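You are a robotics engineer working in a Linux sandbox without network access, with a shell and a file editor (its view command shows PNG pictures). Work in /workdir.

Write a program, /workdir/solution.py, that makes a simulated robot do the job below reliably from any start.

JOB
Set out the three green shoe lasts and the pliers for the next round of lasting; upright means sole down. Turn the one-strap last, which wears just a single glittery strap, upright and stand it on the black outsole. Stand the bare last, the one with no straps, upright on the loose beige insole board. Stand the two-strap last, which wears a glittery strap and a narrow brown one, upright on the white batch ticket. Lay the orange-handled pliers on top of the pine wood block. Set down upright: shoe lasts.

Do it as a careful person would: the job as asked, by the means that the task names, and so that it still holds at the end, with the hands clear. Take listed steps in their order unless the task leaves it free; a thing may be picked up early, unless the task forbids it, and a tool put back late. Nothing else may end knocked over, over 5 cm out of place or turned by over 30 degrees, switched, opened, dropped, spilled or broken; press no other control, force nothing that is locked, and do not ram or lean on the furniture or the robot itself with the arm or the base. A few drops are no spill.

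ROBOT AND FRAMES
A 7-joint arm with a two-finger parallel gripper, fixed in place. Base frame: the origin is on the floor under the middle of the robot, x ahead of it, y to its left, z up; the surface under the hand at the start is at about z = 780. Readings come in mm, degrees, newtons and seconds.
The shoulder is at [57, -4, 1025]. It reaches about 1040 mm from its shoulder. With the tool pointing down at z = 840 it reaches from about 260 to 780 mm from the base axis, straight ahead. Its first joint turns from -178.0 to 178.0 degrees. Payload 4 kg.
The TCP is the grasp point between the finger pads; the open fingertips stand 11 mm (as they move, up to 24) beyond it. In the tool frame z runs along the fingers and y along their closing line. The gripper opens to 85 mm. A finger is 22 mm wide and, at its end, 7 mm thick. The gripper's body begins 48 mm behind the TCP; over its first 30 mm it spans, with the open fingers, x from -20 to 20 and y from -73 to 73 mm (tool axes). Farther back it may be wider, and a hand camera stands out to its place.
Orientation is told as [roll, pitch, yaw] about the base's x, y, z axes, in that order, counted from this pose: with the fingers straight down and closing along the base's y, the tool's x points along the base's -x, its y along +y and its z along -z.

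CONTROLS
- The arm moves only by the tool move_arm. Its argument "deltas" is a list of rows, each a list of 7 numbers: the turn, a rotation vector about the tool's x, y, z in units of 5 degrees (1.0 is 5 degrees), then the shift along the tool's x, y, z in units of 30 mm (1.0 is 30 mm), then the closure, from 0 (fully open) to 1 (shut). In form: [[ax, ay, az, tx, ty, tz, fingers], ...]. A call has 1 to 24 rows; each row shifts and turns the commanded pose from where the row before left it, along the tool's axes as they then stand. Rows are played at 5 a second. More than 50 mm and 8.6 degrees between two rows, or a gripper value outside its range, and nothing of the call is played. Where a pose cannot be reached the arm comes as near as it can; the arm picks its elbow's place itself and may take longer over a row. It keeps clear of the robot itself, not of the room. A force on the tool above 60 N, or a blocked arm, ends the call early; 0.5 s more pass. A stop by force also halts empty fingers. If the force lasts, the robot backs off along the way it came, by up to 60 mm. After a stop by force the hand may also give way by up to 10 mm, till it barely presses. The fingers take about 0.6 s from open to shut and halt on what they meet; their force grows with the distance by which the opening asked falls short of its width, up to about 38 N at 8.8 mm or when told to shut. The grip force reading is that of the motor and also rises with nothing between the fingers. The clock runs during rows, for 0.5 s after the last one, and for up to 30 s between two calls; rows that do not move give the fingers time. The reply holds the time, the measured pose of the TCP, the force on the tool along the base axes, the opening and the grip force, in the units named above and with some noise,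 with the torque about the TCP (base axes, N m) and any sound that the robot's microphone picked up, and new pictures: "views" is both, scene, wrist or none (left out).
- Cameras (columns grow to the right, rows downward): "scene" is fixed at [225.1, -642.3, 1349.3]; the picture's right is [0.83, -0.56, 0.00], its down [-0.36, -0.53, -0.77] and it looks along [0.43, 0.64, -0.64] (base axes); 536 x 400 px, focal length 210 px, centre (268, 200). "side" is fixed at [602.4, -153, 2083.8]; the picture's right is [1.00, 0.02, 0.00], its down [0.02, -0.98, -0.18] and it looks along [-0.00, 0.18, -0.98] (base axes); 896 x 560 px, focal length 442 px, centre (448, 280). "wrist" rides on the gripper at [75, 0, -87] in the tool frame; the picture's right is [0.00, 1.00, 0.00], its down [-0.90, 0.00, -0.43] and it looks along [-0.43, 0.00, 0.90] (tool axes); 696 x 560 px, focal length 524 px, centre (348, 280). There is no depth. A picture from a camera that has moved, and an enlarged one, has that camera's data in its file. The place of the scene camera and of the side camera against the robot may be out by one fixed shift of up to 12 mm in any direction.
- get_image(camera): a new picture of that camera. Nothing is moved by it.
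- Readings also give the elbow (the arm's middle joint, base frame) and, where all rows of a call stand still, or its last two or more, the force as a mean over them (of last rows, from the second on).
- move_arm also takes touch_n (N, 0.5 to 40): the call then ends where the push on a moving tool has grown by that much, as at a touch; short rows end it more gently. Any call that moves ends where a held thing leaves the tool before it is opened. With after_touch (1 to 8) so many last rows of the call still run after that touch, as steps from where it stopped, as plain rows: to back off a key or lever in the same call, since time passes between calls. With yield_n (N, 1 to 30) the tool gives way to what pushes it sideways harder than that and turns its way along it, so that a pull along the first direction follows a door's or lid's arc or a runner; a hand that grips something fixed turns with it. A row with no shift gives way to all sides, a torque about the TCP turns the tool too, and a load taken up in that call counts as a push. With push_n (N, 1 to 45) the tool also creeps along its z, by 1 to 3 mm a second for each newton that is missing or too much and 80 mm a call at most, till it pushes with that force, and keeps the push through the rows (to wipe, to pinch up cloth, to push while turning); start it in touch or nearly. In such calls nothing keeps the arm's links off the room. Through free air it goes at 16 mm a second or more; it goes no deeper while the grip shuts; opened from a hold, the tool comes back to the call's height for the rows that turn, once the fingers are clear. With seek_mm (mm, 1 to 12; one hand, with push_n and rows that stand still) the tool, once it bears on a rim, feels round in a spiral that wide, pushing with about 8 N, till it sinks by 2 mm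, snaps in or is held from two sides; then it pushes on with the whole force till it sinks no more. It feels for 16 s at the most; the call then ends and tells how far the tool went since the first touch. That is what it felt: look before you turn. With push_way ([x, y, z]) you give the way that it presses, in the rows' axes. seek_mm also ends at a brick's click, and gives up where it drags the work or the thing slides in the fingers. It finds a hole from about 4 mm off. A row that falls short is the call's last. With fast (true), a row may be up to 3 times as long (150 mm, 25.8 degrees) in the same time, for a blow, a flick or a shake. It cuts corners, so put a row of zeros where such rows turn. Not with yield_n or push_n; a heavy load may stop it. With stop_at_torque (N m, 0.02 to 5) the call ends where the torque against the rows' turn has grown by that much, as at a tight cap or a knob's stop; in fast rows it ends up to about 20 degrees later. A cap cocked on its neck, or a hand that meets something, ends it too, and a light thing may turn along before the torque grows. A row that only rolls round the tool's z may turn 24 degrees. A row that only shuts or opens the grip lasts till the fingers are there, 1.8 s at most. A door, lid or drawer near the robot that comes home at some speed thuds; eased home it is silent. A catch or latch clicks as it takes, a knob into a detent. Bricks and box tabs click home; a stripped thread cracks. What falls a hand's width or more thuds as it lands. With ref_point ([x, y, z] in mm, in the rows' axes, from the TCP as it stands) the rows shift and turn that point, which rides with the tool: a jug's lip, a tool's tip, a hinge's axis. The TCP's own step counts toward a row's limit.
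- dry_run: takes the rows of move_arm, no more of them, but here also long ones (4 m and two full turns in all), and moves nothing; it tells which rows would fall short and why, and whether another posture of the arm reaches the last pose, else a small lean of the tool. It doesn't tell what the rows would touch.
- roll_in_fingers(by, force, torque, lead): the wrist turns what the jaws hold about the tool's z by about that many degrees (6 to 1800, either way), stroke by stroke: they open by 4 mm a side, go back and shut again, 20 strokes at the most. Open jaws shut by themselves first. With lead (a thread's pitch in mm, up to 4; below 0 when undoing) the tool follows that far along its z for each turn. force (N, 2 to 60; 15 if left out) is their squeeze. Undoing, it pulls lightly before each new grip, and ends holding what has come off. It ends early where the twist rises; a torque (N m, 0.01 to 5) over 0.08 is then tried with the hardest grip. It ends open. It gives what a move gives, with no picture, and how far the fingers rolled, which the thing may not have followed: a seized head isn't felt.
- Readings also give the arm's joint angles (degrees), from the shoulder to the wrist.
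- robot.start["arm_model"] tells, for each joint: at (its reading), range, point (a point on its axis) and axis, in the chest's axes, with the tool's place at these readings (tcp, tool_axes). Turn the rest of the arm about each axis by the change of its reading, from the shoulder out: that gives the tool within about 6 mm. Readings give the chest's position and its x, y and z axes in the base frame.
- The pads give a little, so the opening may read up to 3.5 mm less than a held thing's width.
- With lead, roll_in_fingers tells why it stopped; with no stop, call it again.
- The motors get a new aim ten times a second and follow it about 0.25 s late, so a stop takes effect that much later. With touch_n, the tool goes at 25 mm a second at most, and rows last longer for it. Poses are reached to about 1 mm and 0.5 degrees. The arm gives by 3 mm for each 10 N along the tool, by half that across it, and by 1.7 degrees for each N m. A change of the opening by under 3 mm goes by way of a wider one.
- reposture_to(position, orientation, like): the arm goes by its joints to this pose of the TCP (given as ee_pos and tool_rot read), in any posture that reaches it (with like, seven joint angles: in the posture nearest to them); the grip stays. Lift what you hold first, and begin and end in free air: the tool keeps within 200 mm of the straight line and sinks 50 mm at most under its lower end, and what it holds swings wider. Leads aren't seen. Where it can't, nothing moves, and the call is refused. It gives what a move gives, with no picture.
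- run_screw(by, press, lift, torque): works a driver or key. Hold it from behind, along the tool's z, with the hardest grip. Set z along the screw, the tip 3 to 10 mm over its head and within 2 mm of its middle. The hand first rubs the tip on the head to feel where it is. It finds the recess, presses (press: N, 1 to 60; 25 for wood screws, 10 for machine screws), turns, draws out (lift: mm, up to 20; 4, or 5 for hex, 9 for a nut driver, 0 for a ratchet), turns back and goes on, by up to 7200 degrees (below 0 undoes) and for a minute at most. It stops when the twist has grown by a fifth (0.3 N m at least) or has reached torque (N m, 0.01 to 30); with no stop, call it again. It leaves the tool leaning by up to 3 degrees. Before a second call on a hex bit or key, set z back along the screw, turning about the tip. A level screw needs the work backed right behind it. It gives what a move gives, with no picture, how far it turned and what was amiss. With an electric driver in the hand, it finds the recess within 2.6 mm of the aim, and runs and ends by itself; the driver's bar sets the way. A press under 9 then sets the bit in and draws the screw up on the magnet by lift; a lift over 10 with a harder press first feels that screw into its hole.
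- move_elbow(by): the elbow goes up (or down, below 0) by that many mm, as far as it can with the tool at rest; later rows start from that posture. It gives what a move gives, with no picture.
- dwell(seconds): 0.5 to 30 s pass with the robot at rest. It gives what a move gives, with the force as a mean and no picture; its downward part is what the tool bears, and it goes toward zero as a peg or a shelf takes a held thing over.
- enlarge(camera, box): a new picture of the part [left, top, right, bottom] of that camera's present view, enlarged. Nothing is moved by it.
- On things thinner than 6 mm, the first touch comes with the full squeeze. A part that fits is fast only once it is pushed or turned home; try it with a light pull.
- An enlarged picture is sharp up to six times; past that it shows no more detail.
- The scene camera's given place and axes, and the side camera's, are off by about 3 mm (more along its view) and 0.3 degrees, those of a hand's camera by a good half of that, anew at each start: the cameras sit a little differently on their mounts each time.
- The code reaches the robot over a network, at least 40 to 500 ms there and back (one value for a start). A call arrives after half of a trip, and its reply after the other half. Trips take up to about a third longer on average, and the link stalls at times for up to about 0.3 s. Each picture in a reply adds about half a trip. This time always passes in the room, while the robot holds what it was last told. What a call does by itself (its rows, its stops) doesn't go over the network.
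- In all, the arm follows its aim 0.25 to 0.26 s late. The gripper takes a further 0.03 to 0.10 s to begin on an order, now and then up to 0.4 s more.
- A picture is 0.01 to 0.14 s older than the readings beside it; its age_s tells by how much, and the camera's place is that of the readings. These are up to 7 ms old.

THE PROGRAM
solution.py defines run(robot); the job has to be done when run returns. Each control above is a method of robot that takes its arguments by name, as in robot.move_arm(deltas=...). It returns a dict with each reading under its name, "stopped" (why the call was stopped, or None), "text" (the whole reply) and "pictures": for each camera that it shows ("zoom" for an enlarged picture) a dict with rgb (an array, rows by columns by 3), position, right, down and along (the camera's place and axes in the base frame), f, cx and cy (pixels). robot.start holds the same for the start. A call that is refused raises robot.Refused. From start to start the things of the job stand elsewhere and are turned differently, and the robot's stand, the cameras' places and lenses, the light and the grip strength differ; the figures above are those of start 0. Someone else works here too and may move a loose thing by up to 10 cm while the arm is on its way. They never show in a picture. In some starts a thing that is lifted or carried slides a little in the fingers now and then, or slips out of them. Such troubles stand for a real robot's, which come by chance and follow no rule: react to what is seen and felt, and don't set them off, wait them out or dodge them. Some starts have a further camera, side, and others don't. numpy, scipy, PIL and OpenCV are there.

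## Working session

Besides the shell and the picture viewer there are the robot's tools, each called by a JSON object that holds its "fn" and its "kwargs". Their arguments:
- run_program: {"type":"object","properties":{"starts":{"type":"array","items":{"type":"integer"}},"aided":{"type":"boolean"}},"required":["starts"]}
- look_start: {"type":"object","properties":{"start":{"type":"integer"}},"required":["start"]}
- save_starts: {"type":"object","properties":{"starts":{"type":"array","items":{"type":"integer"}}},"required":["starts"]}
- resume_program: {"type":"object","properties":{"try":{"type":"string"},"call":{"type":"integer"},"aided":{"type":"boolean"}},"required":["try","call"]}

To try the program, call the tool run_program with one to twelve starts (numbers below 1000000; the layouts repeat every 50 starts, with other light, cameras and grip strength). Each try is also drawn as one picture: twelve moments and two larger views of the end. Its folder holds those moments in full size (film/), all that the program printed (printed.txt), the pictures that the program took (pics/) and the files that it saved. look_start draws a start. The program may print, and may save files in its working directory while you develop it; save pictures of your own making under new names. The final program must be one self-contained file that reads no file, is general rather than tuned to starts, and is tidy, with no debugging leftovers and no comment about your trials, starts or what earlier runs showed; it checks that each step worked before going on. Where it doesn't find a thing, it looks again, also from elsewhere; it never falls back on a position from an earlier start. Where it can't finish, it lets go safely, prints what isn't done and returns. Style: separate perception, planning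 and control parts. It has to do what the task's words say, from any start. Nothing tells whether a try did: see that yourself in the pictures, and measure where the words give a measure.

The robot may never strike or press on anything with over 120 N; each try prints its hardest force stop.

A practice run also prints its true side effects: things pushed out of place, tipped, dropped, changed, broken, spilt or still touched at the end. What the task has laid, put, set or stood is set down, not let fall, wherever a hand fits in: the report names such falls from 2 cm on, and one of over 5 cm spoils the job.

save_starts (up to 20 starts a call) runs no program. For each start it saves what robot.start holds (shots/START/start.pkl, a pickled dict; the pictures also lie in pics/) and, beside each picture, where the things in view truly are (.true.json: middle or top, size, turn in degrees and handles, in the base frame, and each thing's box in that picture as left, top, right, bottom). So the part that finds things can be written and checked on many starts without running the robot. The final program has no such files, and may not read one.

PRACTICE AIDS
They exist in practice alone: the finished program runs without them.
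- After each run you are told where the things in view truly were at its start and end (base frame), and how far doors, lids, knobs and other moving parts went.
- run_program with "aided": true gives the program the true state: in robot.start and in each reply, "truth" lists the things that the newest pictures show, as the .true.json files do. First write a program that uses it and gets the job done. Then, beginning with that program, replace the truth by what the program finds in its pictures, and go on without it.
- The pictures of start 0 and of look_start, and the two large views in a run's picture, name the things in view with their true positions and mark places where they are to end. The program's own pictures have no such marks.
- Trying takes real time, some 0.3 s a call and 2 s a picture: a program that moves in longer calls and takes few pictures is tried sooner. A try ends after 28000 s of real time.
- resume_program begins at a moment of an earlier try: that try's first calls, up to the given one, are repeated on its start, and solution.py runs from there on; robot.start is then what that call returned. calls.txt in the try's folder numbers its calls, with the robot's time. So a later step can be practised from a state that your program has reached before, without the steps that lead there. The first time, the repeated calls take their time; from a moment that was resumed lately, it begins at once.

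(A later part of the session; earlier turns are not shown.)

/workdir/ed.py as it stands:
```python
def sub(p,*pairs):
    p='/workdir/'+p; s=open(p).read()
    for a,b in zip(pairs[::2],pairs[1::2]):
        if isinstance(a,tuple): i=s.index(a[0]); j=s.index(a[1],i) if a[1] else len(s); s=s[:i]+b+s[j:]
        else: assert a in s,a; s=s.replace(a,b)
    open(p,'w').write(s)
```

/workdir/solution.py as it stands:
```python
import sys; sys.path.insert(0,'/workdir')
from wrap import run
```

```bash
cd /workdir; cat parts/d_plan.py
```

```text
# ----------------------------------------------------------------------------
# Planning: reach, room for the hand, grips and paths
# ----------------------------------------------------------------------------

# The arm's weight as three lumps, at elbow, wrist and fingers (kg), and the moment that the shoulder can bear (kg m).
ARM_MASSES, SHOULDER_MOMENT = np.array([2.07, 2.23, 1.25]), 3.88


class Kinematics:
    """The arm as it stands with its elbow straight above the line from shoulder to wrist."""

    def __init__(self, start):
        model = start["arm_model"]
        chest, axes = np.array(start["chest position"]), np.array(start["chest axes"])
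        joints = chest + np.array(model["point"]) @ axes
        self.shoulder = np.append(joints[0, :2], joints[1, 2])
        self.upper_arm = np.linalg.norm(joints[3] - joints[1])
        self.forearm = np.linalg.norm(joints[5] - joints[3])
        self.hand = np.linalg.norm(chest + np.array(model["tcp"]) @ axes - joints[5])
        self.limits = np.array(model["range"], float)

    def pose(self, q):
        return (shift(*self.shoulder) @ turn_z(q[0]) @ turn_y(q[1]) @ shift(z=self.upper_arm)
                @ turn_y(q[3]) @ shift(z=self.forearm) @ turn_z(-q[4]) @ turn_y(q[5])
                @ turn_z(180 - q[6]) @ shift(z=self.hand))

    def elbow(self, q):
        return apply(shift(*self.shoulder) @ turn_z(q[0]) @ turn_y(q[1]), [0, 0, self.upper_arm])

    def postures(self, pose):
        """Both sets of joint angles for a tool pose, or none where it is out of reach."""
        x, y, z = pose[:3, 3] - self.hand * pose[:3, 2] - self.shoulder
        a, b = self.upper_arm, self.forearm
        cosine = (x * x + y * y + z * z - a * a - b * b) / (2 * a * b)
        if abs(cosine) >= 1:
            return []
        elbow = np.arccos(cosine)
        rise = np.arctan2(np.hypot(x, y), z) - np.arctan2(b * np.sin(elbow), a + b * cosine)
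        q1, q2, q4 = np.degrees([np.arctan2(y, x), rise, elbow])
        m = (turn_z(q1) @ turn_y(q2 + q4)).T[:3, :3] @ pose[:3, :3]
        q5, q6, q7 = np.degrees([-np.arctan2(m[1, 2], m[0, 2]), np.arccos(np.clip(m[2, 2], -1, 1)),
                                 np.pi - np.arctan2(m[2, 1], -m[2, 0])])
        return [np.array([q1, q2, 0, q4, wrap(q5 + flip), sign * q6, wrap(q7 + flip)])
                for flip, sign in ((0, 1), (180, -1))]

    def slack(self, q):
        """Degrees left to the nearest joint limit; a nearly straight elbow counts as one."""
        return min((q - self.limits[:, 0]).min(), (self.limits[:, 1] - q).min(), q[3] - 8)

    def posture(self, pose):
        """The usable posture with the least twisted forearm, or None."""
        usable = [q for q in self.postures(pose) if self.slack(q) > 4]
        return min(usable, key=lambda q: abs(q[4]), default=None)

    def track(self, poses, q):
        """The least slack along a path begun in posture q; below zero where the arm cannot follow."""
        slack, leap = np.inf, 50
        for pose in poses:
            nearest = min(self.postures(pose), key=lambda other: np.abs(other - q).max(), default=None)
            if nearest is None:
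                return -1
            if abs(nearest[5]) < 20:  # with a straight wrist, the two rolls can stand in for each other
                slack, leap = min(slack, nearest[3] - 8), 100
                continue
            if np.abs(nearest - q).max() > leap:
                return -1
            q, slack, leap = nearest, min(slack, self.slack(nearest)), 50
        return slack

    def best_start(self, poses):
        """The posture in which to begin a path, and the slack that it leaves."""
        options = [(self.track(poses, q), q) for q in self.postures(poses[0])]
        return max(options, key=lambda option: min(option[0], 20) - abs(option[1][4]) / 30, default=(-1, None))

    def reach(self, pose):
        return max(map(self.slack, self.postures(pose)), default=-1)

    def spare_moment(self, pose, mass):
        """How much more the shoulder could bear, in kg m, with a thing of this mass in the fingers."""
        points = [self.elbow(self.postures(pose)[0]), apply(pose, [0, 0, -self.hand]), apply(pose, [0, 0, 25])]
        levers = np.linalg.norm((points - self.shoulder)[:, :2], axis=1) / 1000
        return SHOULDER_MOMENT - levers @ (ARM_MASSES + [0, 0, mass])

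    def raised(self, pose, height):
        """A tool pose this much higher, drawn in toward the robot as far as the reach asks for."""
        inward = -np.append(pose[:2, 3], 0) / np.hypot(*pose[:2, 3])
        options = [shift(*(inward * way + [0, 0, height])) @ pose for way in range(0, 90, 10)]
        return next((option for option in options if self.reach(option) > 14), options[0])

    def swing(self, q_from, q_to):
        """Tool poses along the straight way in joint space, close enough together for rows."""
        count = int(np.ceil(np.abs(q_to - q_from).max() / 4)) + 1
        return [self.pose(q_from + (q_to - q_from) * k / count) for k in range(1, count + 1)]



class Room:
    """The things that stand about, for measuring how near the hand or a carried thing comes to them."""

    def __init__(self, things):
        self.points = np.vstack([apply(pose, shape.points) for shape, pose in things.items()] + [[[0, 0, 0]]])
        self.tree = cKDTree(self.points)

    def for_hand(self, poses, gap, first_box=0):
        boxes, least = hand_boxes(gap)[first_box:], 100.0
        for pose in poses:
            local = apply(inverse(pose), self.points)
            local = local[(np.abs(local[:, :2]) < 150).all(1) & (local[:, 2] < 80)][:, None]
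            outside = np.maximum(np.maximum(boxes[:, 0:6:2] - local, local - boxes[:, 1:6:2]), 0)
            least = np.min(np.linalg.norm(outside, axis=2) - boxes[:, 6], initial=least)
        return least

    def for_thing(self, shape, poses):
        points = np.vstack([apply(pose, shape.points[::2]) for pose in poses])
        return min(100.0, self.tree.query(points, distance_upper_bound=100)[0].min())


def hand_height(poses, gap, first_box=0):
    """How far the hand stays above the bench."""
    boxes, rows = hand_boxes(gap)[first_box:], np.array(poses)[:, None, 2]
    lowest = np.minimum(rows[..., :3] * boxes[:, 0:6:2], rows[..., :3] * boxes[:, 1:6:2]).sum(2)
    return (lowest + rows[..., 3] - boxes[:, 6]).min() - BENCH_Z


def without(things, *shapes):
    return {shape: pose for shape, pose in things.items() if shape not in shapes}


def shortfall(value, enough, least):
    """A cost that is nothing at `enough`, grows below it, and rules a plan out below `least`."""
    return np.inf if value < least else 10 * max(0, (enough - value) / (enough - least)) ** 2


def cheapest(options, complete):
    """Completes (cost, ...) options in their order, till none of the rest can beat the best plan."""
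    best_cost, best = np.inf, None
    for cost, *option in sorted(options, key=lambda entry: entry[0]):
        if cost >= best_cost - 0.5:
            break
        cost, plan = complete(cost, *option)
        if cost < best_cost:
            best_cost, best = cost, plan
    return best


def cylinder_path(a, b, winding=0):
    """Poses from a to b round the robot's axis; `winding` adds whole turns of the heading."""
    (r0, az0), (r1, az1) = ((np.hypot(*p[:2, 3]), np.degrees(np.arctan2(p[1, 3], p[0, 3]))) for p in (a, b))
    turn = wrap(heading(b @ inverse(a)) - (az1 - az0)) + 360 * winding + az1 - az0
    count = int(max(np.hypot(r1 - r0, np.radians(az1 - az0) * max(r0, r1)) / 30, abs(turn) / 7)) + 1
    path, rest = [], rotvec_between(turn_z(turn) @ a, b)
    for share in np.linspace(0, 1, count + 1)[1:]:
        pose = turn_z(turn * share) @ a @ spin(rest * share)
        pose[:3, 3] = apply(turn_z(az0 + (az1 - az0) * share),
                            [r0 + (r1 - r0) * share, 0, a[2, 3] + (b[2, 3] - a[2, 3]) * share])
        path.append(pose)
    return path


Grip = namedtuple("Grip", "pose open_gap held_gap")
Transfer = namedtuple("Transfer", "cost grip hover posture path goal")
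Roll = namedtuple("Roll", "hover posture grip path away end")

PLIERS_BALANCE = -13.0
# Grips on a last by the hand's lean toward the toe: where along the last the pads end, how low, and the cost.
# The flanks taper upward and widen toward the ball, so the pads go as low as the palm allows, and behind the waist.
LAST_GRIPS = [(-52, -41, 53, 4.5), (-45, -41, 49, 3), (-35, -39, 44, 2), (-25, -34, 40, 2), (-15, -29, 38, 2),
              (0, -29, 35, 3), (12, -23, 30, .7), (20, -20, 26, 0), (30, -18, 22, .2), (40, -19, 20, 1), (48, -19, 22, 3)]
POOR_PLAN = 14
MASSES = {ONE_STRAP: .52, BARE: .52, TWO_STRAP: .52, PLIERS: .3}


def leaning(lean, side, flip):
    return turn_x(side) @ turn_y(lean) @ turn_z(flip) @ TOOL_DOWN


def pad_corner(orientation, gap):
    """The way from the TCP to where the pads reach lowest: the middle of their ends, or a corner if they lean."""
    return apply(orientation, [-11 * np.clip(orientation[2, 0] / 0.25, -1, 1), 0, fingertip(gap)])


def grips(shape):
    """Grips across a standing thing at its balance point, in its own frame, each with its cost."""
    if shape is PLIERS:
        # The pads' rear edges pinch the two shanks, just ahead of the sleeves; they hold only if they lean that way.
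        for lean, flip in product((0, 8, 16, 24, 32, 40), (0, 180)):
            turn = turn_z(-3) @ leaning(lean, 0, flip)
            corner = apply(turn, [11 * np.sign(turn[0, 0]), 0, fingertip(38)])
            pose = shift(*([PLIERS_BALANCE - max(0, lean - 24) / 8, 2, 0.5] - corner)) @ turn
            yield (lean / 22) ** 3, Grip(pose, 76, 38.5)
        return
    for (lean, along, low, cost), side, flip in product(LAST_GRIPS, (0, -7, 7, -14, 14, -20, 20), (0, 180)):
        gap = np.interp(low, [20, 53], [72, 52]) - 2 * (shape is not BARE)
        turn = leaning(lean, side, flip)
        pose = shift(*([along, 0, low + 2 * (shape is not BARE)] - pad_corner(turn, gap))) @ turn
        yield cost + (side / 7) ** 2 * (1 if lean > 0 else 4) + 0.5 * (flip == 0), Grip(pose, 85, gap)


def goals(shape, things):
    """Poses in which a thing stands where the job wants it, each with its cost."""
    target = things[TARGETS[shape]]
    if shape is ONE_STRAP:
        return [(0, target @ shift(z=4))]
    if shape is BARE:
        return [(0, target @ shift(z=3))]
    options = []
    for yaw in range(0, 360, 15):
        across = abs(np.sin(np.radians(yaw)))
        if shape is PLIERS:
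            # Brought down handles first, they pivot in the pinch till they lie flat; that lets the hand reach farther.
            for along, pitch in product((0, -28, 28), (0, 10, 20, 30)):
                goal = (target @ shift(along) @ turn_z(yaw) @ shift(PLIERS_BALANCE / 3, 0, 41) @ turn_y(pitch)
                        @ shift(-PLIERS_BALANCE, 0, -6))
                options.append((3 * across + abs(along) / 20 + (pitch / 16) ** 2, goal))
        else:
            goal = target @ turn_z(yaw) @ shift(np.interp(across, [0.5, 0.9], [12, -4]), 0, 2)
            if across < 0.3 or on_known_bench(apply(goal, [[-100, 0, 0]]), things):
                options.append((6 * across, goal))
    return options


def on_known_bench(points, things):
    """Whether the points lie between things that stand on the bench, or on the robot's far side of them."""
    marks = np.array([pose[:2, 3] for pose in things.values()])
    marks = np.vstack([marks, marks * (1 + 200 / np.linalg.norm(marks, axis=1, keepdims=True))])
    edges = ConvexHull(marks).equations
    return (np.asarray(points)[:, :2] @ edges[:, :2].T + edges[:, 2]).max() < 10


class Planner:
    """Chooses views, grips and paths that are within reach and leave room."""

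    def __init__(self, kinematics):
        self.kinematics = kinematics

    def viewpoint(self, azimuth, radius, height, slant, sideways=0):
        """The tool pose and posture that put the camera at a place, looking down and outward; None if out of reach."""
        pose = (turn_z(azimuth) @ shift(radius, 0, height) @ turn_y(-slant) @ turn_x(sideways) @ TOOL_DOWN
                @ turn_z(180) @ inverse(CAMERA_IN_TOOL))
        posture = self.kinematics.posture(pose)
        return None if posture is None or posture[3] < 25 else (pose, posture)

    def close_viewpoint(self, point, distance, sideways):
        """The steepest view of a point that is within reach, from straight on or so many degrees to the side."""
        azimuth, radius = np.degrees(np.arctan2(point[1], point[0])), np.hypot(*point[:2])
        for slant in range(0, 50, 5):
            place = apply(shift(radius, 0, point[2]) @ turn_y(-slant) @ turn_x(sideways), [0, 0, distance])
            found = self.viewpoint(azimuth + np.degrees(np.arctan2(place[1], place[0])), np.hypot(*place[:2]), place[2],
                                   slant - 5, sideways)
            if found:
                return found
        return None

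    def strain(self, shape, poses):
        """A cost for carrying a thing so far out that the arm sags."""
        return 4 * shortfall(min(self.kinematics.spare_moment(pose, MASSES[shape]) for pose in poses), 0.1, -0.3)

    def slide(self, shape, held, tool, room, gap):
        """How a gripped thing is slid before it is lifted, if it is overhung or too far out; with the cost."""
        def complete(cost, x, y):
            slid = shift(x, y, 4) @ tool
            way = between(tool, slid, 8)
            if self.kinematics.reach(slid) < 4:
                return np.inf, None
            if len(way) > 1:
                cost += shortfall(min(room.for_thing(shape, [pose @ held for pose in way]), room.for_hand(way, gap)), 15, 2)
            cost += shortfall(room.for_thing(shape, [shift(z=z) @ slid @ held for z in (15, 35, 55)]), 14, 0)
            return cost + self.strain(shape, [slid]), (cost, way)

        asides = [(1 + way / 40, *apply(turn_z(angle), [way, 0, 0])[:2]) for way in (35, 70) for angle in range(0, 360, 45)]
        return cheapest([(0, 0, 0)] + asides, complete) or (np.inf, None)

    def carry(self, shape, held, tool, goal, room, gap):
        """The lowest roomy path of the tool up, across and to a little above the goal; with its cost and posture."""
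        end, best = goal @ inverse(held), (np.inf, None, None)
        hanging = max(0, goal[2, 3] - apply(goal, shape.corners)[:, 2].min())
        for height, winding in product((45, 75, 110, 150), (0, -1, 1)):
            cost = height / 100 + abs(winding)
            if cost >= best[0]:
                continue
            top = end[2, 3] + height + hanging
            first, above = shift(z=12) @ tool, shift(z=20 + 0.7 * hanging) @ end
            up, down = (self.kinematics.raised(pose, top - pose[2, 3]) for pose in (first, end))
            across = cylinder_path(up, down, winding)
            path = between(tool, first, 6) + between(first, up) + across + between(down, above)
            slack, posture = self.kinematics.best_start([tool] + path + [end])
            cost += shortfall(slack, 14, 3)
            if cost < best[0]:
                way = across[:-1] or across
                cost += self.strain(shape, path[::2] + [end])
                cost += shortfall(min(room.for_thing(shape, [pose @ held for pose in way]),
                                      room.for_hand(way[::2], gap)), 35, 8)
                best = min(best, (cost, path, posture), key=lambda entry: entry[0])
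        return best

    def next_move(self, shape, things, tried):
        """The transfer that takes a standing thing to its goal, or to a stopover if that allows far better grips."""
        direct = self.transfer(shape, things, goals(shape, things), tried)
        if direct and direct.cost < POOR_PLAN:
            return direct
        return self.stopover(shape, things, tried, direct.cost - 4 if direct else np.inf) or direct

    def transfer(self, shape, things, places, tried):
        """The best grip for taking a standing thing to one of the places; grips that were tried count as worse."""
        start, room, itself = things[shape], Room(without(things, shape)), Room({shape: np.eye(4)})
        slides = {}

        def station(pose, grip):
            tool = pose @ grip.pose
            cost = shortfall(self.kinematics.reach(tool), 16, 4)
            if cost < np.inf:
                cost += shortfall(self.kinematics.reach(self.backed(tool)), 10, 4)
                cost += shortfall(room.for_hand([tool, tool @ shift(z=-40), tool @ shift(z=-80)], grip.open_gap, 2), 15, 2)
            return cost

        def complete(cost, grip, goal):
            cost += station(goal, grip)
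            if cost == np.inf:
                return cost, None
            tool, held = start @ grip.pose, inverse(grip.pose)
            if id(grip) not in slides:
                slides[id(grip)] = self.slide(shape, held, tool, room, grip.held_gap)
            extra, slide = slides[id(grip)]
            if slide is None:
                return np.inf, None
            more, path, posture = self.carry(shape, held, slide[-1], goal, room, grip.held_gap)
            back, hover = self.backed(tool), self.hover(tool)
            way_out = slide[::-1] + [tool] + between(tool, back) + between(back, hover)
            if posture is None or self.kinematics.track(way_out, posture) < 4:
                return np.inf, None
            posture = min(self.kinematics.postures(hover), key=lambda q: np.abs(q - posture).max())
            cost += extra + more
            return cost, Transfer(cost, grip, hover, posture, slide + path, goal)

        picks = [(cost + station(start, grip) + 2 * sum(difference(grip.pose, other.pose)[1] < 9 for other in tried), grip)
                 for cost, grip in grips(shape) if itself.for_hand([grip.pose], grip.held_gap, 8) > 2
                 and hand_height([start @ grip.pose], grip.open_gap, 2) > 5]
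        crowd = Room(without(things, shape, TARGETS[shape]))
        waiting = Room({PLIERS: things[PLIERS]} if PLIERS in things and shape is not PLIERS else {})
        places = [(cost + shortfall(crowd.for_thing(shape, [shift(z=z) @ goal for z in (0, 25, 50)]), 20, 0.5)
                   + shortfall(waiting.for_thing(shape, [shift(z=z) @ goal for z in (0, -20, -40)]), 50, 0), goal)
                  for cost, goal in places]
        return cheapest([(a + b, grip, goal) for (a, grip), (b, goal) in product(picks, places)], complete)

    def stopover(self, shape, things, tried, limit):
        """A transfer to a free place from which the thing can be taken on to its goal, both at a cost below the limit."""
        start, room, places = things[shape], Room(without(things, shape)), []
        for radius, azimuth, yaw in product((540, 620, 700, 760), range(-90, 111, 6), range(0, 360, 30)):
            pose = turn_z(azimuth) @ on_bench(radius, 0, yaw)
            way = min(difference(pose, other)[0] for other in (start, things[TARGETS[shape]]))
            if way < 420 and on_known_bench(apply(pose, [[-90, 0, 0], [45, 0, 0]]), things):
                gap = room.tree.query(apply(pose, shape.corners))[0].min()
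                if gap > 25:
                    places.append((way / 150 + difference(pose, start)[1] / 120 + shortfall(gap, 60, 15), pose))
        for cost, pose in sorted(places, key=lambda place: place[0])[:60]:
            first = self.transfer(shape, things, [(0, pose)], tried)
            if first and first.cost < limit:
                second = self.transfer(shape, {**things, shape: pose}, goals(shape, things), [])
                if second and second.cost < limit:
                    return first
        return None

    def backed(self, tool):
        """The hand drawn back from a grip: along its fingers, or upward where the reach asks for that."""
        upward = tool[2, :3] * [1, 0, 1]
        options = [tool @ shift(z=-70), tool @ shift(*(70 * upward / np.linalg.norm(upward)))]
        return max(options, key=lambda pose: min(10, self.kinematics.reach(pose)))

    def hover(self, tool):
        """Where the hand waits before it goes in along its fingers."""
        return self.kinematics.raised(tool @ shift(z=-100), max(0, BENCH_Z + 150 - apply(tool, [0, 0, -100])[2]))

    def roll(self, shape, things):
        """Takes a lying last by its toe, makes room for it and rolls it onto its sole, with its heel on the bench."""
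        start, room = things[shape], Room(without(things, shape))
        side = -np.sign(start[2, 1])
        rolling = rolling_poses(shape, side)
        frame = start @ inverse(shape.stances[1 if side > 0 else 2])
        heel = apply(rolling[0], [-95, 0, 30]) * [1, 1, 0]

        def complete(cost, slant, swing, pull):
            grip = (shift(*(shape.toe + [2, -22 * side, -1])) @ turn_y(-24) @ turn_z(-side * slant)
                    @ turn_y(-90) @ turn_z(-90 * side))
            swung = [frame @ shift(*heel) @ turn_z(a) @ shift(*-heel) for a in np.linspace(0, swing, abs(swing) // 4 + 1)]
            pulled = [swung[-1] @ shift(x) for x in range(15, pull + 1, 15)]
            moved = [f @ rolling[0] for f in swung + pulled] + [(swung + pulled)[-1] @ pose for pose in rolling[1:]]
            end = moved.pop()
            tool, path = start @ grip, [pose @ grip for pose in moved]
            before = tool @ shift(z=-70)
            back = -path[-1][:3, 2] * [1, 1, 0]
            out = shift(*(75 * back / np.linalg.norm(back))) @ path[-1]
            away = between(path[-1], out) + between(out, self.kinematics.raised(out, 130))
            hover = self.kinematics.raised(before, 50)
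            slack, posture = self.kinematics.best_start([hover, before, tool] + path + away)
            cost += shortfall(slack, 14, 3) + shortfall(hand_height([tool] + path, 60), 6, 0)
            if cost < np.inf and on_known_bench(apply(end, [[-100, 0, 0], [45, 0, 0]]), things):
                cost += shortfall(room.for_thing(shape, moved[::2] + [end]), 22, 2)
                cost += shortfall(room.for_hand([hover, before, tool] + path[::2] + away[:4], 60), 22, 2)
                return cost, Roll(hover, posture, tool, path, away, end)
            return np.inf, None

        return cheapest([(abs(slant - 48) / 6 + abs(swing) / 12 + pull / 40, slant, swing, pull)
                         for slant, swing, pull in product((48, 38, 58), range(-72, 73, 12), range(0, 151, 30))], complete)


def rolling_poses(shape, side):
    """A last with its forepart just off the bench, from lying to nearly upright, and then standing; its heel rolls."""
    rear = shape.corners[shape.corners[:, 0] < -50]
    poses = [shape.stances[1 if side > 0 else 2]]
    for angle, lift in [(LYING_TILT, 10), *((angle, 10) for angle in range(100, 19, -5)), (0, 0)]:
        pose = resting(shape.corners, -side * angle, lift)
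        contact = rear[np.argmin(apply(pose, rear)[:, 2] + apply(poses[-1], rear)[:, 2])]
        poses.append(shift(*(apply(poses[-1], contact) - apply(pose, contact))[:2]) @ pose)
    return poses[1:]
```

```bash
cd /workdir; cat parts/a_geometry.py parts/b_shapes.py parts/e_arm.py
```

```text
from collections import namedtuple
from itertools import product

import cv2
import numpy as np
from scipy.optimize import minimize
from scipy.spatial import ConvexHull, cKDTree
from scipy.spatial.transform import Rotation

BENCH_Z = 780.0

# ----------------------------------------------------------------------------
# Geometry: poses are 4 x 4 matrices, lengths are mm, angles are degrees
# ----------------------------------------------------------------------------


def shift(x=0.0, y=0.0, z=0.0):
    pose = np.eye(4)
    pose[:3, 3] = x, y, z
    return pose


def spin(rotvec):
    pose = np.eye(4)
    pose[:3, :3] = cv2.Rodrigues(np.radians(np.asarray(rotvec, float)))[0]
    return pose


def turn_x(angle):
    return spin([angle, 0, 0])


def turn_y(angle):
    return spin([0, angle, 0])


def turn_z(angle):
    return spin([0, 0, angle])


def inverse(pose):
    return np.linalg.inv(pose)


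def apply(pose, points):
    return np.asarray(points, float) @ pose[:3, :3].T + pose[:3, 3]


def rotvec_between(a, b):
    """The turn that takes pose a to pose b, in a's axes."""
    return Rotation.from_matrix(a[:3, :3].T @ b[:3, :3]).as_rotvec(degrees=True)


def difference(a, b):
    """Distance and angle between two poses."""
    return np.linalg.norm(a[:3, 3] - b[:3, 3]), np.linalg.norm(rotvec_between(a, b))


def heading(pose):
    return np.degrees(np.arctan2(pose[1, 0], pose[0, 0]))


def tilt(pose):
    return np.degrees(np.arccos(np.clip(pose[2, 2], -1, 1)))


def wrap(angle):
    return (angle + 180.0) % 360.0 - 180.0


def on_bench(x, y, yaw):
    return shift(x, y, BENCH_Z) @ turn_z(yaw)


def levelled(pose, z):
    """The level pose at a given height that has the same place and heading."""
    return shift(*pose[:2, 3], z) @ turn_z(heading(pose))


def between(a, b, step=25.0, turn=6.0):
    """Evenly spaced poses on the straight way from a (left out) to b."""
    distance, angle = difference(a, b)
    count = max(1, int(np.ceil(max(distance / step, angle / turn))))
    rotvec, way = rotvec_between(a, b), b[:3, 3] - a[:3, 3]
    return [shift(*(way * k / count)) @ a @ spin(rotvec * k / count) for k in range(1, count + 1)]


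TOOL_DOWN = turn_y(180)


# ----------------------------------------------------------------------------
# Shapes: x runs toward the toe, z up from the face that the thing rests on
# ----------------------------------------------------------------------------

# Cross-sections of the bare (left-foot) last from heel to toe: x at sole and top,
# z at sole and top, middle y at sole and top, four half-widths from sole to top.
LAST_SECTIONS = np.array([
    [-122, -110, 6, 86, 3, 3, 5, 16, 12, 3],
    [-114, -105, 2, 91, 2, 4, 20, 24, 16, 7],
    [-101, -93, 0, 94, 2, 3, 27, 29, 22, 14],
    [-79, -75, 2, 98, 2, 3, 30, 31, 23, 15],
    [-54, -53, 4, 100, 1, 3, 28, 32, 24, 15],
    [-30, -31, 4, 97, 1, 2, 27, 33, 24, 13],
    [-9, -11, 3, 82, 1, -1, 33, 36, 26, 13],
    [25, 21, 0, 51, 1, -3, 41, 43, 35, 19],
    [46, 39, 2, 42, 1, -4, 43, 45, 42, 28],
    [62, 58, 9, 43, -1, -5, 41, 43, 40, 31],
    [95, 90, 28, 50, -4, -7, 35, 35, 34, 29],
    [121, 116, 42, 56, -7, -8, 29, 29, 29, 27],
    [125, 124, 46, 57, -7, -8, 26, 26, 25, 23]], float)
# Points up one flank of a section: share of the height, which half-width, share of that.
LAST_FLANK = [(0, 0, .9), (.06, 0, 1), (.25, 1, 1), (.58, 2, 1), (.93, 3, 1), (1, 3, .6)]
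BROWN_STRAP, GLITTER_STRAP = [5], [7, 8]
LYING_TILT = 103.0

# Slabs from end to end: x, right and left edge, z of the upper face.
OUTSOLE_SECTIONS = [(-121, -4, 4, 4), (-115, -15, 16, 4), (-100, -26, 25, 4), (-60, -29, 28, 4), (-20, -30, 29, 4),
                    (20, -38, 38, 4), (45, -41, 41, 4), (80, -33, 39, 4), (110, -24, 37, 4), (121, -19, 33, 4)]
INSOLE_SECTIONS = [(-121, -4, 6, 8), (-114, -15, 17, 5), (-100, -22, 25, 3), (-60, -25, 27, 6), (-20, -27, 29, 7),
                   (20, -35, 36, 3), (45, -38, 38, 5), (70, -36, 33, 17), (95, -34, 27, 32), (122, -30, 21, 48)]
# The two halves of the pliers, each with its sleeve, its shank and the tip of its handle; then their head.
PLIERS_HALVES = [([(-8, 13, 24, 12), (13, 17, 29, 12), (34, 18, 31, 12), (62, 16, 28, 12)],
                  [(-55, 0, 8, 11), (-35, 6, 19, 11), (-8, 13, 23, 11)], [(62, 18, 26, 10), (92, 16, 20, 9)]),
                 ([(-9, -19, -8, 12), (11, -27, -14, 12), (31, -29, -16, 12), (53, -28, -16, 12)],
                  [(-55, -7, 7, 12), (-35, -7, 4, 11), (-9, -18, -9, 11)], [(53, -26, -18, 10), (95, -19, -15, 9)])]
PLIERS_HEAD = [(-98, -21, -15, 12), (-82, -15, 26, 12), (-68, -11, 27, 12), (-55, -7, 8, 14)]
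PLIERS_PIVOT = -60


def loft(rings):
    """The closed surface through rings of points, as quads that face outward, and each quad's band and column."""
    count, size = rings.shape[:2]
    cells = [(band, column) for band in range(count - 1) for column in range(size)]
    quads = [[rings[b, c], rings[b, (c + 1) % size], rings[b + 1, (c + 1) % size], rings[b + 1, c]] for b, c in cells]
    for c in range(size // 2 - 1):
        corners = [c, c + 1, size - 2 - c, size - 1 - c]
        quads += [rings[0, corners[::-1]], rings[-1, corners]]
        cells += [(0, c), (count - 2, c)]
    quads = np.array(quads, float)
    volume = np.sum(quads.mean(1) * normals(quads))
    return quads if volume > 0 else quads[:, ::-1], *np.array(cells).T


def normals(quads):
    return np.cross(quads[:, 2] - quads[:, 0], quads[:, 3] - quads[:, 1])


def slab(sections, thickness):
    rings = [[(x, left, z - thickness), (x, left, z), (x, right, z), (x, right, z - thickness)]
             for x, right, left, z in sections]
    return loft(np.array(rings, float))[0]


def box(x0, x1, y0, y1, top, thickness=None):
    return slab([(x0, y0, y1, top), (x1, y0, y1, top)], thickness or top)


def surface_points(quads, spacing=9.0):
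    points = []
    for a, b, c, d in quads:
        u, v = (np.linspace(0, 1, 2 + int(np.linalg.norm(side) / spacing))[:, None] for side in (b - a, d - a))
        points.append(((a + u * (b - a)) * (1 - v[:, None]) + (d + u * (c - d)) * v[:, None]).reshape(-1, 3))
    points = np.vstack(points)
    return points[np.unique(np.round(points / 4), axis=0, return_index=True)[1]]


def resting(points, roll, lift=0.0):
    """How a last rests on the bench when rolled about its length, with its forepart lifted by so much."""
    rolled, fore = apply(turn_x(roll), points), points[:, 0] > 10
    pitches = np.radians(np.arange(-25, 25, 0.1))[:, None]
    heights = np.cos(pitches) * rolled[:, 2] - np.sin(pitches) * rolled[:, 0]
    best = np.argmin(np.abs(heights[:, fore].min(1) - lift - heights[:, ~fore].min(1)))
    return shift(z=-heights[best].min()) @ turn_y(np.degrees(pitches[best, 0])) @ turn_x(roll)


class Shape:
    """A thing's surface, which parts of it show its telltale colour, and the ways in which it can rest."""

    def __init__(self, name, colour, painted, plain=(), stances=(np.eye(4),)):
        self.name, self.colour, self.stances = name, colour, list(stances)
        self.slender = colour in ("ink", "orange")
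        self.other_forms = []
        self.quads = np.concatenate([*painted, *plain])
        self.painted = np.arange(len(self.quads)) < sum(map(len, painted))
        self.normals = normals(self.quads)
        self.corners = np.unique(self.quads.reshape(-1, 3), axis=0)
        self.points = surface_points(self.quads)
        self.middle = np.array([0, 0, self.points[:, 2].max() / 2])
        self.radius = np.linalg.norm(self.points - self.middle, axis=1).max()


def last_shape(name, scale, straps):
    s = LAST_SECTIONS
    flank = [(1, *f) for f in LAST_FLANK] + [(-1, *f) for f in LAST_FLANK[::-1]]
    rings = np.stack([np.stack([s[:, 0] + h * (s[:, 1] - s[:, 0]),
                                s[:, 4] + h * (s[:, 5] - s[:, 4]) + side * part * s[:, 6 + column],
                                s[:, 2] + h * (s[:, 3] - s[:, 2])], -1)
                      for side, h, column, part in flank], 1) * scale
    covered_columns = []
    if straps:
        rings[:, 1:-1, 2] += 3
        covered_columns = [0, 10, 11]
    quads, band, column = loft(rings)
    covered = np.isin(band, straps) | np.isin(column, covered_columns)
    lying = [resting(rings.reshape(-1, 3), roll) for roll in (-LYING_TILT, LYING_TILT)]
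    shape = Shape(name, "olive", [quads[~covered]], [quads[covered]], [np.eye(4), *lying])
    shape.toe = rings[10].mean(0)
    return shape


def pliers_shape(opening):
    sleeves, steel = [], [slab(PLIERS_HEAD, 8)]
    for side, (sleeve, *rest) in zip((1, -1), PLIERS_HALVES):
        swung = shift(PLIERS_PIVOT) @ turn_z(side * opening / 2) @ shift(-PLIERS_PIVOT)
        sleeves.append(apply(swung, slab(sleeve, 11)))
        steel += [apply(swung, slab(part, 8)) for part in rest]
    return Shape("pliers", "orange", sleeves, steel)


ONE_STRAP = last_shape("one-strap last", [.976, -.978, .995], GLITTER_STRAP)
BARE = last_shape("bare last", [1, 1, 1], [])
TWO_STRAP = last_shape("two-strap last", [.948, .967, .995], GLITTER_STRAP + BROWN_STRAP)
OUTSOLE = Shape("outsole", "black", [slab(OUTSOLE_SECTIONS, 4)])
INSOLE = Shape("insole board", "tan", [slab(INSOLE_SECTIONS, 3)])
TICKET = Shape("batch ticket", "ink",
               [box(-48, -2, 16, 25, 2.1, .1), box(6, 49, 16, 25, 2.1, .1)]
               + [box(-55, 56, y - .2, y + .2, 2.1, .1) for y in (8.3, 0, -8.3, -16.7, -25)],
               [box(-63.5, 63.5, -38, 38, 2)])
BLOCK = Shape("pine block", "tan", [box(-70, 70, -35, 35, 35)])
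BLOCK_SIDES = Shape("sides of the block", "tan", [BLOCK.quads[BLOCK.normals[:, 2] == 0]])
PLIERS = pliers_shape(0)
PLIERS.other_forms = [pliers_shape(opening) for opening in (8, 16, 24, 32)]
STAPLER = Shape("stapler", "yellow", [box(-38, 42, -25, 25, 58), box(117, 141, -42, 14, 55)],
                [box(-48, 22, -82, -25, 65), box(42, 200, -36, 10, 50), box(-30, 168, 45, 90, 45)])
LASTS = [ONE_STRAP, BARE, TWO_STRAP]
TARGETS = {ONE_STRAP: OUTSOLE, BARE: INSOLE, TWO_STRAP: TICKET, PLIERS: BLOCK}


def hand_boxes(gap):
    """The hand as rounded boxes in the tool frame (x0, x1, y0, y1, z0, z1, radius): pads, knuckles, body, camera."""
    half, tip = gap / 2, fingertip(gap)
    finger = [(-11, 11, half, half + 8, tip - 40, tip, 0), (-9, 9, half + 7, half + 11, tip - 42, tip - 17, 3),
              (-9, 9, half + 10, half + 17, tip - 63, tip - 43, 7)]
    other = [(x0, x1, -y1, -y0, *rest) for x0, x1, y0, y1, *rest in finger]
    return np.array([finger[0], other[0], *finger[1:], *other[1:], (-12, 12, -half - 23, half + 23, -80, -56, 8),
                     (-2, 2, -8, 8, -142, -108, 36), (0, 0, 0, 0, -330, -165, 47), (45, 85, -35, 35, -140, -82, 10)])


def fingertip(gap):
    """How far the fingertips stand beyond the TCP."""
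    return 24 - 13 * (gap / 85) ** 2


def box_corners(limits):
    return np.array(list(product(limits[:2], limits[2:4], limits[4:6])))

# ----------------------------------------------------------------------------
# Control: moving the arm
# ----------------------------------------------------------------------------

FULL_GAP = 85.0
CRUISE = 190.0


class Arm:
    """Moves the arm and keeps its newest readings."""

    def __init__(self, robot):
        self.robot = robot
        self.kinematics = Kinematics(robot.start)
        self.closure = 0.0
        self.read(robot.start)
        self.aim = self.pose

    def read(self, reply):
        self.reply = reply
        self.pose = shift(*reply["ee_pos"]) @ TOOL_DOWN
        self.pose[:3, :3] = Rotation.from_euler("xyz", reply["tool_rot"], degrees=True).as_matrix() @ TOOL_DOWN[:3, :3]
        self.joints = np.array(reply["joint angles"])
        self.gap = reply["finger_gap"]
        self.force = np.array(reply["ft_force"])
        self.torque = np.array(reply["wrist_torque"])

    def follow(self, poses, gaps=None, rest=0, **options):
        """Plays a path of tool poses; tells whether the tool got to its end."""
        closures = [self.closure] * len(poses) if gaps is None else np.clip(1 - np.array(gaps) / FULL_GAP, 0, 1)
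        steps = list(zip(poses, closures))
        steps += steps[-1:] * rest
        while steps:
            rows = []
            while steps and len(rows) < 24:
                goal, self.closure = steps[0]
                pose, *further = between(self.aim, goal, 48, 8.4)
                rows.append([*(rotvec_between(self.aim, pose) / 5), *((inverse(self.aim) @ pose)[:3, 3] / 30), self.closure])
                self.aim, steps = pose, steps if further else steps[1:]
            self.read(self.robot.move_arm(deltas=np.array(rows, float).tolist(), **options))
            distance, angle = difference(self.aim, self.pose)
            stopped, fell_short = self.reply["stopped"], "out of reach" in self.reply["text"]
            if stopped or fell_short or distance > 2 or angle > 0.7:  # rows are relative, so errors would add up
                self.aim = self.pose
            if stopped or (fell_short and (distance > 6 or angle > 2)):
                return False
        return True

    def line(self, goal, step=25.0, turn=6.0, **options):
        return self.follow(between(self.aim, goal, step, turn), **options)

    def set_gap(self, gap, rest=2):
        self.follow([self.aim], [gap], rest)

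    def reposture(self, pose, q):
        orientation = Rotation.from_matrix(pose[:3, :3] @ TOOL_DOWN[:3, :3].T).as_euler("xyz", degrees=True)
        try:
            self.read(self.robot.reposture_to(position=pose[:3, 3].tolist(), orientation=orientation.tolist(),
                                              like=q.tolist()))
        except self.robot.Refused:
            return False
        distance, angle = difference(pose, self.pose)
        arrived = distance < 4 and angle < 2
        self.aim = pose if arrived else self.pose
        return arrived

    def nominal(self):
        """The planned kind of posture that is nearest to the real one, with its rolls wound as the real ones are."""
        options = [self.joints + wrap(q - self.joints) for q in self.kinematics.postures(self.aim)]
        return min(options, key=lambda q: np.abs(q - self.joints)[4:].sum(), default=self.joints)

    def raise_elbow(self):
        """The arm lets its elbow wander sideways; this brings it back up."""
        if np.linalg.norm(self.kinematics.elbow(self.nominal()) - self.reply["elbow"]) > 90:
            self.read(self.robot.move_elbow(by=300))

    def has_posture(self, q):
        return (np.abs(self.joints - q)[4:].max() < 60
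                and np.linalg.norm(self.kinematics.elbow(q) - self.reply["elbow"]) < 200)

    def travel(self, goal, posture):
        """Takes the empty hand to a pose and posture, above everything on the bench."""
        kinematics = self.kinematics
        self.raise_elbow()
        direct, ends = kinematics.swing(self.nominal(), posture), hand_height([self.aim, goal], FULL_GAP)
        if hand_height(direct, FULL_GAP) > min(ends, CRUISE) - 5 and (ends > 125 or len(direct) < 5):
            arrived = self.follow(direct[1::2] + [goal], rest=2)
            self.raise_elbow()
            if arrived and self.has_posture(posture):
                return True
        high_start, high_goal = (kinematics.raised(pose, max(0, CRUISE - hand_height([pose], FULL_GAP)))
                                 for pose in (self.aim, goal))
        posture = min(kinematics.postures(high_goal), key=lambda q: np.abs(q - posture).max(), default=posture)
        self.line(high_start, 40)
        arrived = self.follow([shift(z=max(0, CRUISE - 30 - hand_height([pose], FULL_GAP))) @ pose
                               for pose in kinematics.swing(self.nominal(), posture)[1::2]] + [high_goal], rest=1)
        self.raise_elbow()
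        if not (arrived and self.has_posture(posture)):
            arrived = self.reposture(high_goal, posture) or arrived
        return arrived and self.line(goal, 40, rest=2)

    def picture(self):
        return self.robot.get_image(camera="wrist")["pictures"]["wrist"]
```

```bash
cd /workdir; cat wrap.py; cat an.sh lg.sh mk.sh py; cat tmp/w.py; ls runs | tail -20
```

```text
# practice wrapper: logs what the job does, and compares with the truth when aided
import core, time, traceback
from dev import *
def ps(P): return '[%d %d %d] y%d t%d'%(*P[:3,3],round(heading(P)),round(tilt(P)))
class Proxy:
    def __init__(s,r): s.r=r; s.start=r.start; s.Refused=r.Refused; s.T={}; s.t=0; s.n=0; s.out=open('log.txt','w'); s.views=[]; s.quiet=None; s.note(r.start)
    def log(s,*a): print('%3d %3d'%(s.n,s.t),*a,file=s.out,flush=True)
    def note(s,o):
        s.t=o.get('time_s',s.t)
        for t in o.get('truth') or []:
            if t['name'] in NAMES:
                p=s.T.get(t['name'])
                if p and s.quiet!=NAMES[t['name']] and (np.linalg.norm(np.subtract(p['centre'],t['centre']))>3 or abs(wrap(p['yaw']-t['yaw']))>2): s.log('  TRUE',t['name'],p['centre'],p['yaw'],'->',t['centre'],t['yaw'],t['tilt'])
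                s.T[t['name']]=t
    def __getattr__(s,k):
        def f(**kw):
            try: o=getattr(s.r,k)(**kw)
            except s.Refused as e: s.log('  REFUSED',k,str(e)[:150]); raise
            s.n+=1; s.note(o)
            if 'changed by as much' in (o.get('stopped') or ''): s.log('  touch',o['ee_pos'],o['ft_force'],o['finger_gap'],s.quiet and [(t['centre'],t['tilt']) for t in s.T.values() if NAMES[t['name']] is s.quiet])
            elif o.get('stopped'): s.log('  stop:',o['stopped'][:110],o['ee_pos'],o['ft_force'],o['finger_gap'])
            elif k!='move_elbow' and 'out of reach' in o.get('text',''): s.log('  OUT OF REACH',o['ee_pos'],o['joint angles'])
            if k=='reposture_to': s.log('  reposture')
            if k=='get_image': s.views.append((s.n,o['pictures'],o.get('truth'),s.gap))
            s.gap=o.get('finger_gap',getattr(s,'gap',85))
            return o
        return f
def run(robot):
    R=Proxy(robot); R.gap=85; job=core.Job(R); core.print=lambda *a:(R.log('PRINT',*a),print(*a) if str(a[0])[:3] in('Not','Don') else 0)
    def err(sh):
        T=tposes(R.T)
        if sh not in T or sh not in job.things: return ''
        d=inverse(T[sh])@job.things[sh]; return 'err %s %.0f'%(apply(d,sh.middle)-sh.middle,np.linalg.norm(rotvec_between(np.eye(4),d)))
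    def big(sh):
        T=tposes(R.T); return sh not in T or np.linalg.norm((middle_of(sh,T[sh])-middle_of(sh,job.things[sh]))[:2])>5 or (difference(T[sh],job.things[sh])[1]>4 and sh is not BLOCK)
    def trace(obj,name,fmt):
        f=getattr(obj,name)
        def g(*a,**k):
            t0=time.process_time(); r=f(*a,**k); m=fmt(a,r); dt=time.process_time()-t0
            if m is not None: R.log(name,m,'(%ds)'%dt if dt>5 else '')
            return r
        setattr(obj,name,g)
    from tmp.p import gdesc
    trace(job.lookout,'survey',lambda a,r:'; '.join(s.name[:3]+' '+err(s) for s in job.things if big(s)))
    trace(job.lookout,'locate',lambda a,r:'%s %s %s'%(a[0].name,ps(job.things[a[0]]),err(a[0])) if big(a[0]) else None)
    trace(job.lookout,'best_fit',lambda a,r:None if (r.agreement>FAIR[a[1].colour] or r.seen<.1) and difference(r.pose,job.things[a[1]])[0]<8 else '%s %.2f seen %.2f %s d%d'%(a[1].name,r.agreement,r.seen,ps(r.pose),difference(r.pose,job.things[a[1]])[0]))
    trace(job,'reach_in',lambda a,r:None if r else r)
    trace(job,'set_out',lambda a,r:'%s moves %d ======'%(a[0].name,r))
    f4=job.arm.read
    def rd(o):
        f4(o); d=difference(job.arm.aim,job.arm.pose)
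        if d[0]>7 and not o['stopped']: R.log('  drift %.0f %.1f'%d)
    job.arm.read=rd
    trace(job,'carry',lambda a,r:'%s gap %.0f f%.1f'%(r,job.arm.gap,job.arm.force[2]))
    trace(job,'move',lambda a,r:None); trace(job,'stand_up',lambda a,r:'')
    trace(job.arm,'travel',lambda a,r:None if r else 'FAILED %s %s'%(ps(a[0]),job.arm.joints))
    trace(job.arm,'set_gap',lambda a,r:'%.0f F%.0f'%(job.arm.gap,job.arm.reply['finger_force']) if a[0]==0 else None)
    f=job.approach
    def ap(sh,h,q):
        r=f(sh,h,q); R.log('approach',sh.name,gdesc(inverse(job.things[sh])@h),r); return r
    f2=job.reach_in
    def ri(*a,**k):
        r=f2(*a,**k); R.quiet=min(job.things,key=lambda s:np.linalg.norm(middle_of(s,job.things[s])-a[1][:3,3]) if s in TARGETS else 1e9); return r
    job.reach_in=ri
    f3=job.lookout.locate
    def lo(sh): R.quiet=None; return f3(sh)
    job.lookout.locate=lo
    job.approach=ap
    number=int(os.getcwd().split('start')[-1].split('/')[0]); mode=number//1000; rng=np.random.default_rng(number); done=set()
    def nudge(sh):
        if sh in done: return
        done.add(sh); P=job.things[sh]
        for _ in range(50):
            a=rng.uniform(0,360); d=rng.uniform(25,100); Q=shift(*apply(turn_z(a),[d,0,0]))@shift(*P[:3,3])@turn_z(rng.uniform(-20,20))@shift(*-P[:3,3])@P
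            if Room(without(job.things,sh)).for_thing(sh,[Q,shift(z=20)@Q])>25 and on_known_bench(apply(Q,sh.corners[::5]*.6),job.things): job.things[sh]=Q; R.log('FAKE',sh.name,(inverse(P)@Q)[:2,3]); return 1
    f5=job.planner.next_move; f6=job.planner.roll; f7=job.lookout.still_there; blind=[0]
    def nm(sh,*a):
        if mode==1: nudge(TARGETS[sh])
        if mode in(2,3): blind[0]=nudge(sh) and mode==2
        return f5(sh,*a)
    def ro(sh,*a):
        if mode in(2,3): blind[0]=nudge(sh) and mode==2; done.discard(sh) if ('r',sh) not in done else 0; done.add(('r',sh))
        return f6(sh,*a)
    job.planner.next_move=nm; job.planner.roll=ro; job.lookout.still_there=lambda sh: blind[0] or f7(sh)
    try: job.run()
    except Exception: R.log(traceback.format_exc()); raise
    finally:
        T=tposes(R.T)
        if len(T)==8: R.log('END',*['%s %s y%d t%d;'%(s.name[:3],np.round((inverse(T[t])@T[s])[:3,3]).astype(int),round(heading(inverse(T[t])@T[s])),round(tilt(T[s]))) for s,t in TARGETS.items()])
        pickle.dump(R.views,open('pictures.pkl','wb'))
# anomalies only: sh an.sh 021 [lines]
for d in runs/$1*; do echo "== $d"; grep -v -e 'moves 0' -e 'stand_up' -e 'PRINT Done' -e ' True *$' -e ' True (.*s)$' -e ' set_gap' -e 'carry True' -e ' touch ' -e 'survey sta  ' -e 'best_fit outsole 0.[0-3]' -e 'one-strap last moves 2' -e '[^e]-strap last moves 1' -e 'bare last moves 1' -e 'pliers moves 1' $d/log.txt | sed -e 's/ *======//' -e 's/-strap last//g' -e 's/stopped in row [0-9]*: //' -e 's/; the commanded pose is now the measured one//' -e 's/\.[0-9]\([],]\)/\1/g' | cut -c1-150 | head -${2:-20}; done
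# compact logs of a run: sh lg.sh 021 [lines]
for d in runs/$1*; do echo "== $d"; grep -v -e 'moves 0' -e 'stand_up' -e 'PRINT Done' $d/log.txt | sed -e 's/ *======//' -e 's/-strap last//g' -e 's/stopped in row [0-9]*: //' -e 's/; the commanded pose is now the measured one//' -e 's/\.[0-9]\([],]\)/\1/g' | cut -c1-150 | head -${2:-40}; done
cat /workdir/parts/*.py > /workdir/core.py
#!/bin/sh
sh /workdir/mk.sh; cd /workdir; PYTHONPATH=/workdir:$PYTHONPATH exec python "$@"
# usage: run-prefix colour n n n ... : picture + colour map with the true outlines
from dev import *
d=glob.glob('runs/'+sys.argv[1])[0]; V=pickle.load(open(d+'/pictures.pkl','rb')); ims=[]
g=[]; [View(v[1]['wrist'],v[3],g) for v in V[:8]]
for a in sys.argv[2:]:
    n,col=(a.split(':')+[None])[:2]; n,pics,T,gap=min(V,key=lambda v:abs(v[0]-int(n))); v=View(pics['wrist'],gap,g)
    im=np.uint8(np.clip(255*(v.rgb/255)**.8,0,255)); cv2.putText(im,str(n),(5,30),0,1,(255,255,0),2); ims.append(im)
    if col: ims.append(np.uint8(255*v.colour(col)*v.clear+60*~v.clear))
save('tmp/m.png',montage([cv2.resize(i,(300,241),interpolation=cv2.INTER_AREA) for i in ims],min(6,len(ims))))
027_start12
027_start17
027_start20
027_start21
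027_start22
027_start23
028_start7
029_start7
030_start7
031_start7
032_start7
033_start26
033_start28
033_start57
033_start68
033_start71
034_start1000
034_start1025
034_start1027
034_start1029
```

```bash
cd /workdir; cat > tmp/e.py <<'EOF'
from ed import sub
sub('parts/a_geometry.py','from collections import namedtuple\n','''"""Sets out three shoe lasts and a pair of pliers on a lasting bench.

Perception fits models of the things to the wrist camera's pictures. Planning chooses views, grips and paths that are
within reach and leave room. Control plays them with an eye on force and grip. The job ties the three together and
looks after every move whether it has worked.
"""
from collections import namedtuple
''')
sub('parts/d_plan.py','for k in range(1, count + 1)]\n\n\n\nclass Room','for k in range(1, count + 1)]\n\n\nclass Room')
EOF
PYTHONPATH=. python tmp/e.py; cat parts/*.py > solution.py; python -c "import solution"; awk 'length>120' solution.py | wc -l; ls runs/034_start1000 runs/034_start1000/pics | head -20; sh an.sh 034 30
```

```text
14
runs/034_start1000:
calls.txt
film
film.png
log.txt
pics
pictures.pkl
printed.txt
solution.py

runs/034_start1000/pics:
000_scene.json
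000_scene.png
000_side.json
000_side.png
000_wrist.json
000_wrist.png
004_wrist.json
004_wrist.png
007_wrist.json
== runs/034_start1000
 15  31 survey bar err [ 5.5 -4.1  0. ] 1; two err [4.8 1.7 0. ] 0; sta ; pin err [ 3.9 -3.8  0. ] 0; ins err [ 3.6 -4.9  0. ] 0 (57s)
 34 116 FAKE outsole [-51.6 -68. ]
 52 164 best_fit outsole 0.96 seen 0.98 [407 1 780] y78 t0 d85 
 65 196 set_out one moves 3 (11s)
 69 207 locate insole board [423 670 780] y111 t0 err [ 3.6 -4.1  0. ] 0 
 69 207 FAKE insole board [-53.4 -58]
 84 244 best_fit bare last 0.89 seen 1.00 [501 651 780] y125 t0 d11 
 84 244 best_fit insole board 0.97 seen 0.82 [423 669 780] y111 t0 d78 
 91 264   TRUE left insole board [421, 666, 804] 111.0 -> [420, 670, 809] 111.0 10
 92 266   TRUE left insole board [420, 670, 809] 111.0 -> [419, 672, 806] 111.0 4
 97 276 locate bare last [427 675 780] y110 t0 err [ 3.2 -4.9 -4. ] 1 
 97 276 set_out bare last moves 2 (8s)
101 286 FAKE batch ticket [ 41.7 -33]
123 346 FAKE pine block [-31.2 -94]
137 387   drift 11 0.5
138 392   drift 10 0.3
144 405 best_fit pliers 0.61 seen 0.78 [729 -549 815] y158 t0 d14 (9s)
144 405 best_fit pine block 0.98 seen 1.00 [758 -453 780] y13 t0 d100 
144 405 locate pliers [729 -549 815] y158 t0 err [ 8.8  8.  18. ] 7 (10s)
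146 418 best_fit pliers 0.71 seen 0.98 [740 -563 780] y162 t0 d39 (5s)
151 440   TRUE lasting pliers [741, -547, 804] 151.0 -> [739, -549, 787] 156.0 0
160 462 set_out pliers moves 2 (26s)
164 475 locate bare last [427 676 780] y110 t0 err [ 3.7 -4.6 -4. ] 1 
170 494 END one [ 2 -4  4] y1 t0; bar [-3 -4  4] y-1 t0; two [ 48 -32   0] y3 t0; pli [-9 -4 35] y-178 t0;
== runs/034_start1025
 53 151 FAKE insole board [-22.8 -75]
 71 187 best_fit bare last 0.93 seen 1.00 [58 658 780] y172 t0 d10 
 71 187 best_fit insole board 0.97 seen 0.91 [2 589 780] y152 t0 d81 
 84 218 set_out bare last moves 2 (9s)
 88 228 FAKE batch ticket [31.  64]
109 272 FAKE pine block [-26.8 -17]
124 305 best_fit pine block 0.98 seen 0.58 [750 195 780] y56 t0 d33 
138 336 set_out pliers moves 2 (8s)
147 360 END one [0 1 4] y0 t0; bar [ 0 -2  5] y-2 t0; two [16 65  0] y-175 t0; pli [-6  1 35] y-179 t0;
== runs/034_start1027
 40 133 FAKE outsole [-15.8  23]
 61 188 FAKE insole board [-63.  45.]
 75 219 locate bare last [206 442 780] y-133 t0 err [ 1.4 -5.3 -6. ] 1 
 75 219 best_fit insole board 0.96 seen 0.79 [129 454 780] y-150 t0 d78 
 93 271 set_out bare last moves 2 (6s)
 97 279 FAKE batch ticket [-28.2 -10]
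115 315 FAKE pine block [82.1 14]
135 366 best_fit pine block 0.97 seen 0.75 [800 136 780] y20 t0 d84 
146 400 best_fit pliers 0.72 seen 1.00 [905 163 780] y-112 t0 d51 (5s)
146 400 locate pliers [905 163 780] y-112 t0 err [ -9.7  21.8 -25. ] 12 (6s)
150 417 best_fit outsole 0.47 seen 0.25 [371 105 780] y125 t0 d29 
157 434 locate pliers [900 162 780] y-108 t0 err [ -5.6  18.8 -25. ] 16 (10s)
160 453 PRINT Not done: the pliers on the pine block, as no grip reaches both places.
160 453 END one [-17  24   4] y-4 t0; bar [-2 -3  4] y0 t0; two [-19 -12   0] y-10 t0; pli [-87  -1  25] y36 t0;
== runs/034_start1029
 80 210 FAKE batch ticket [ 13.1 -25]
100 257 FAKE pine block [27.7  2]
119 304 best_fit pine block 0.96 seen 0.60 [738 140 780] y5 t0 d27 
128 325 END one [-3 -3  4] y-1 t0; bar [0 3 4] y1 t0; two [ 24 -20   2] y19 t0; pli [16 -5 35] y-141 t0;
```

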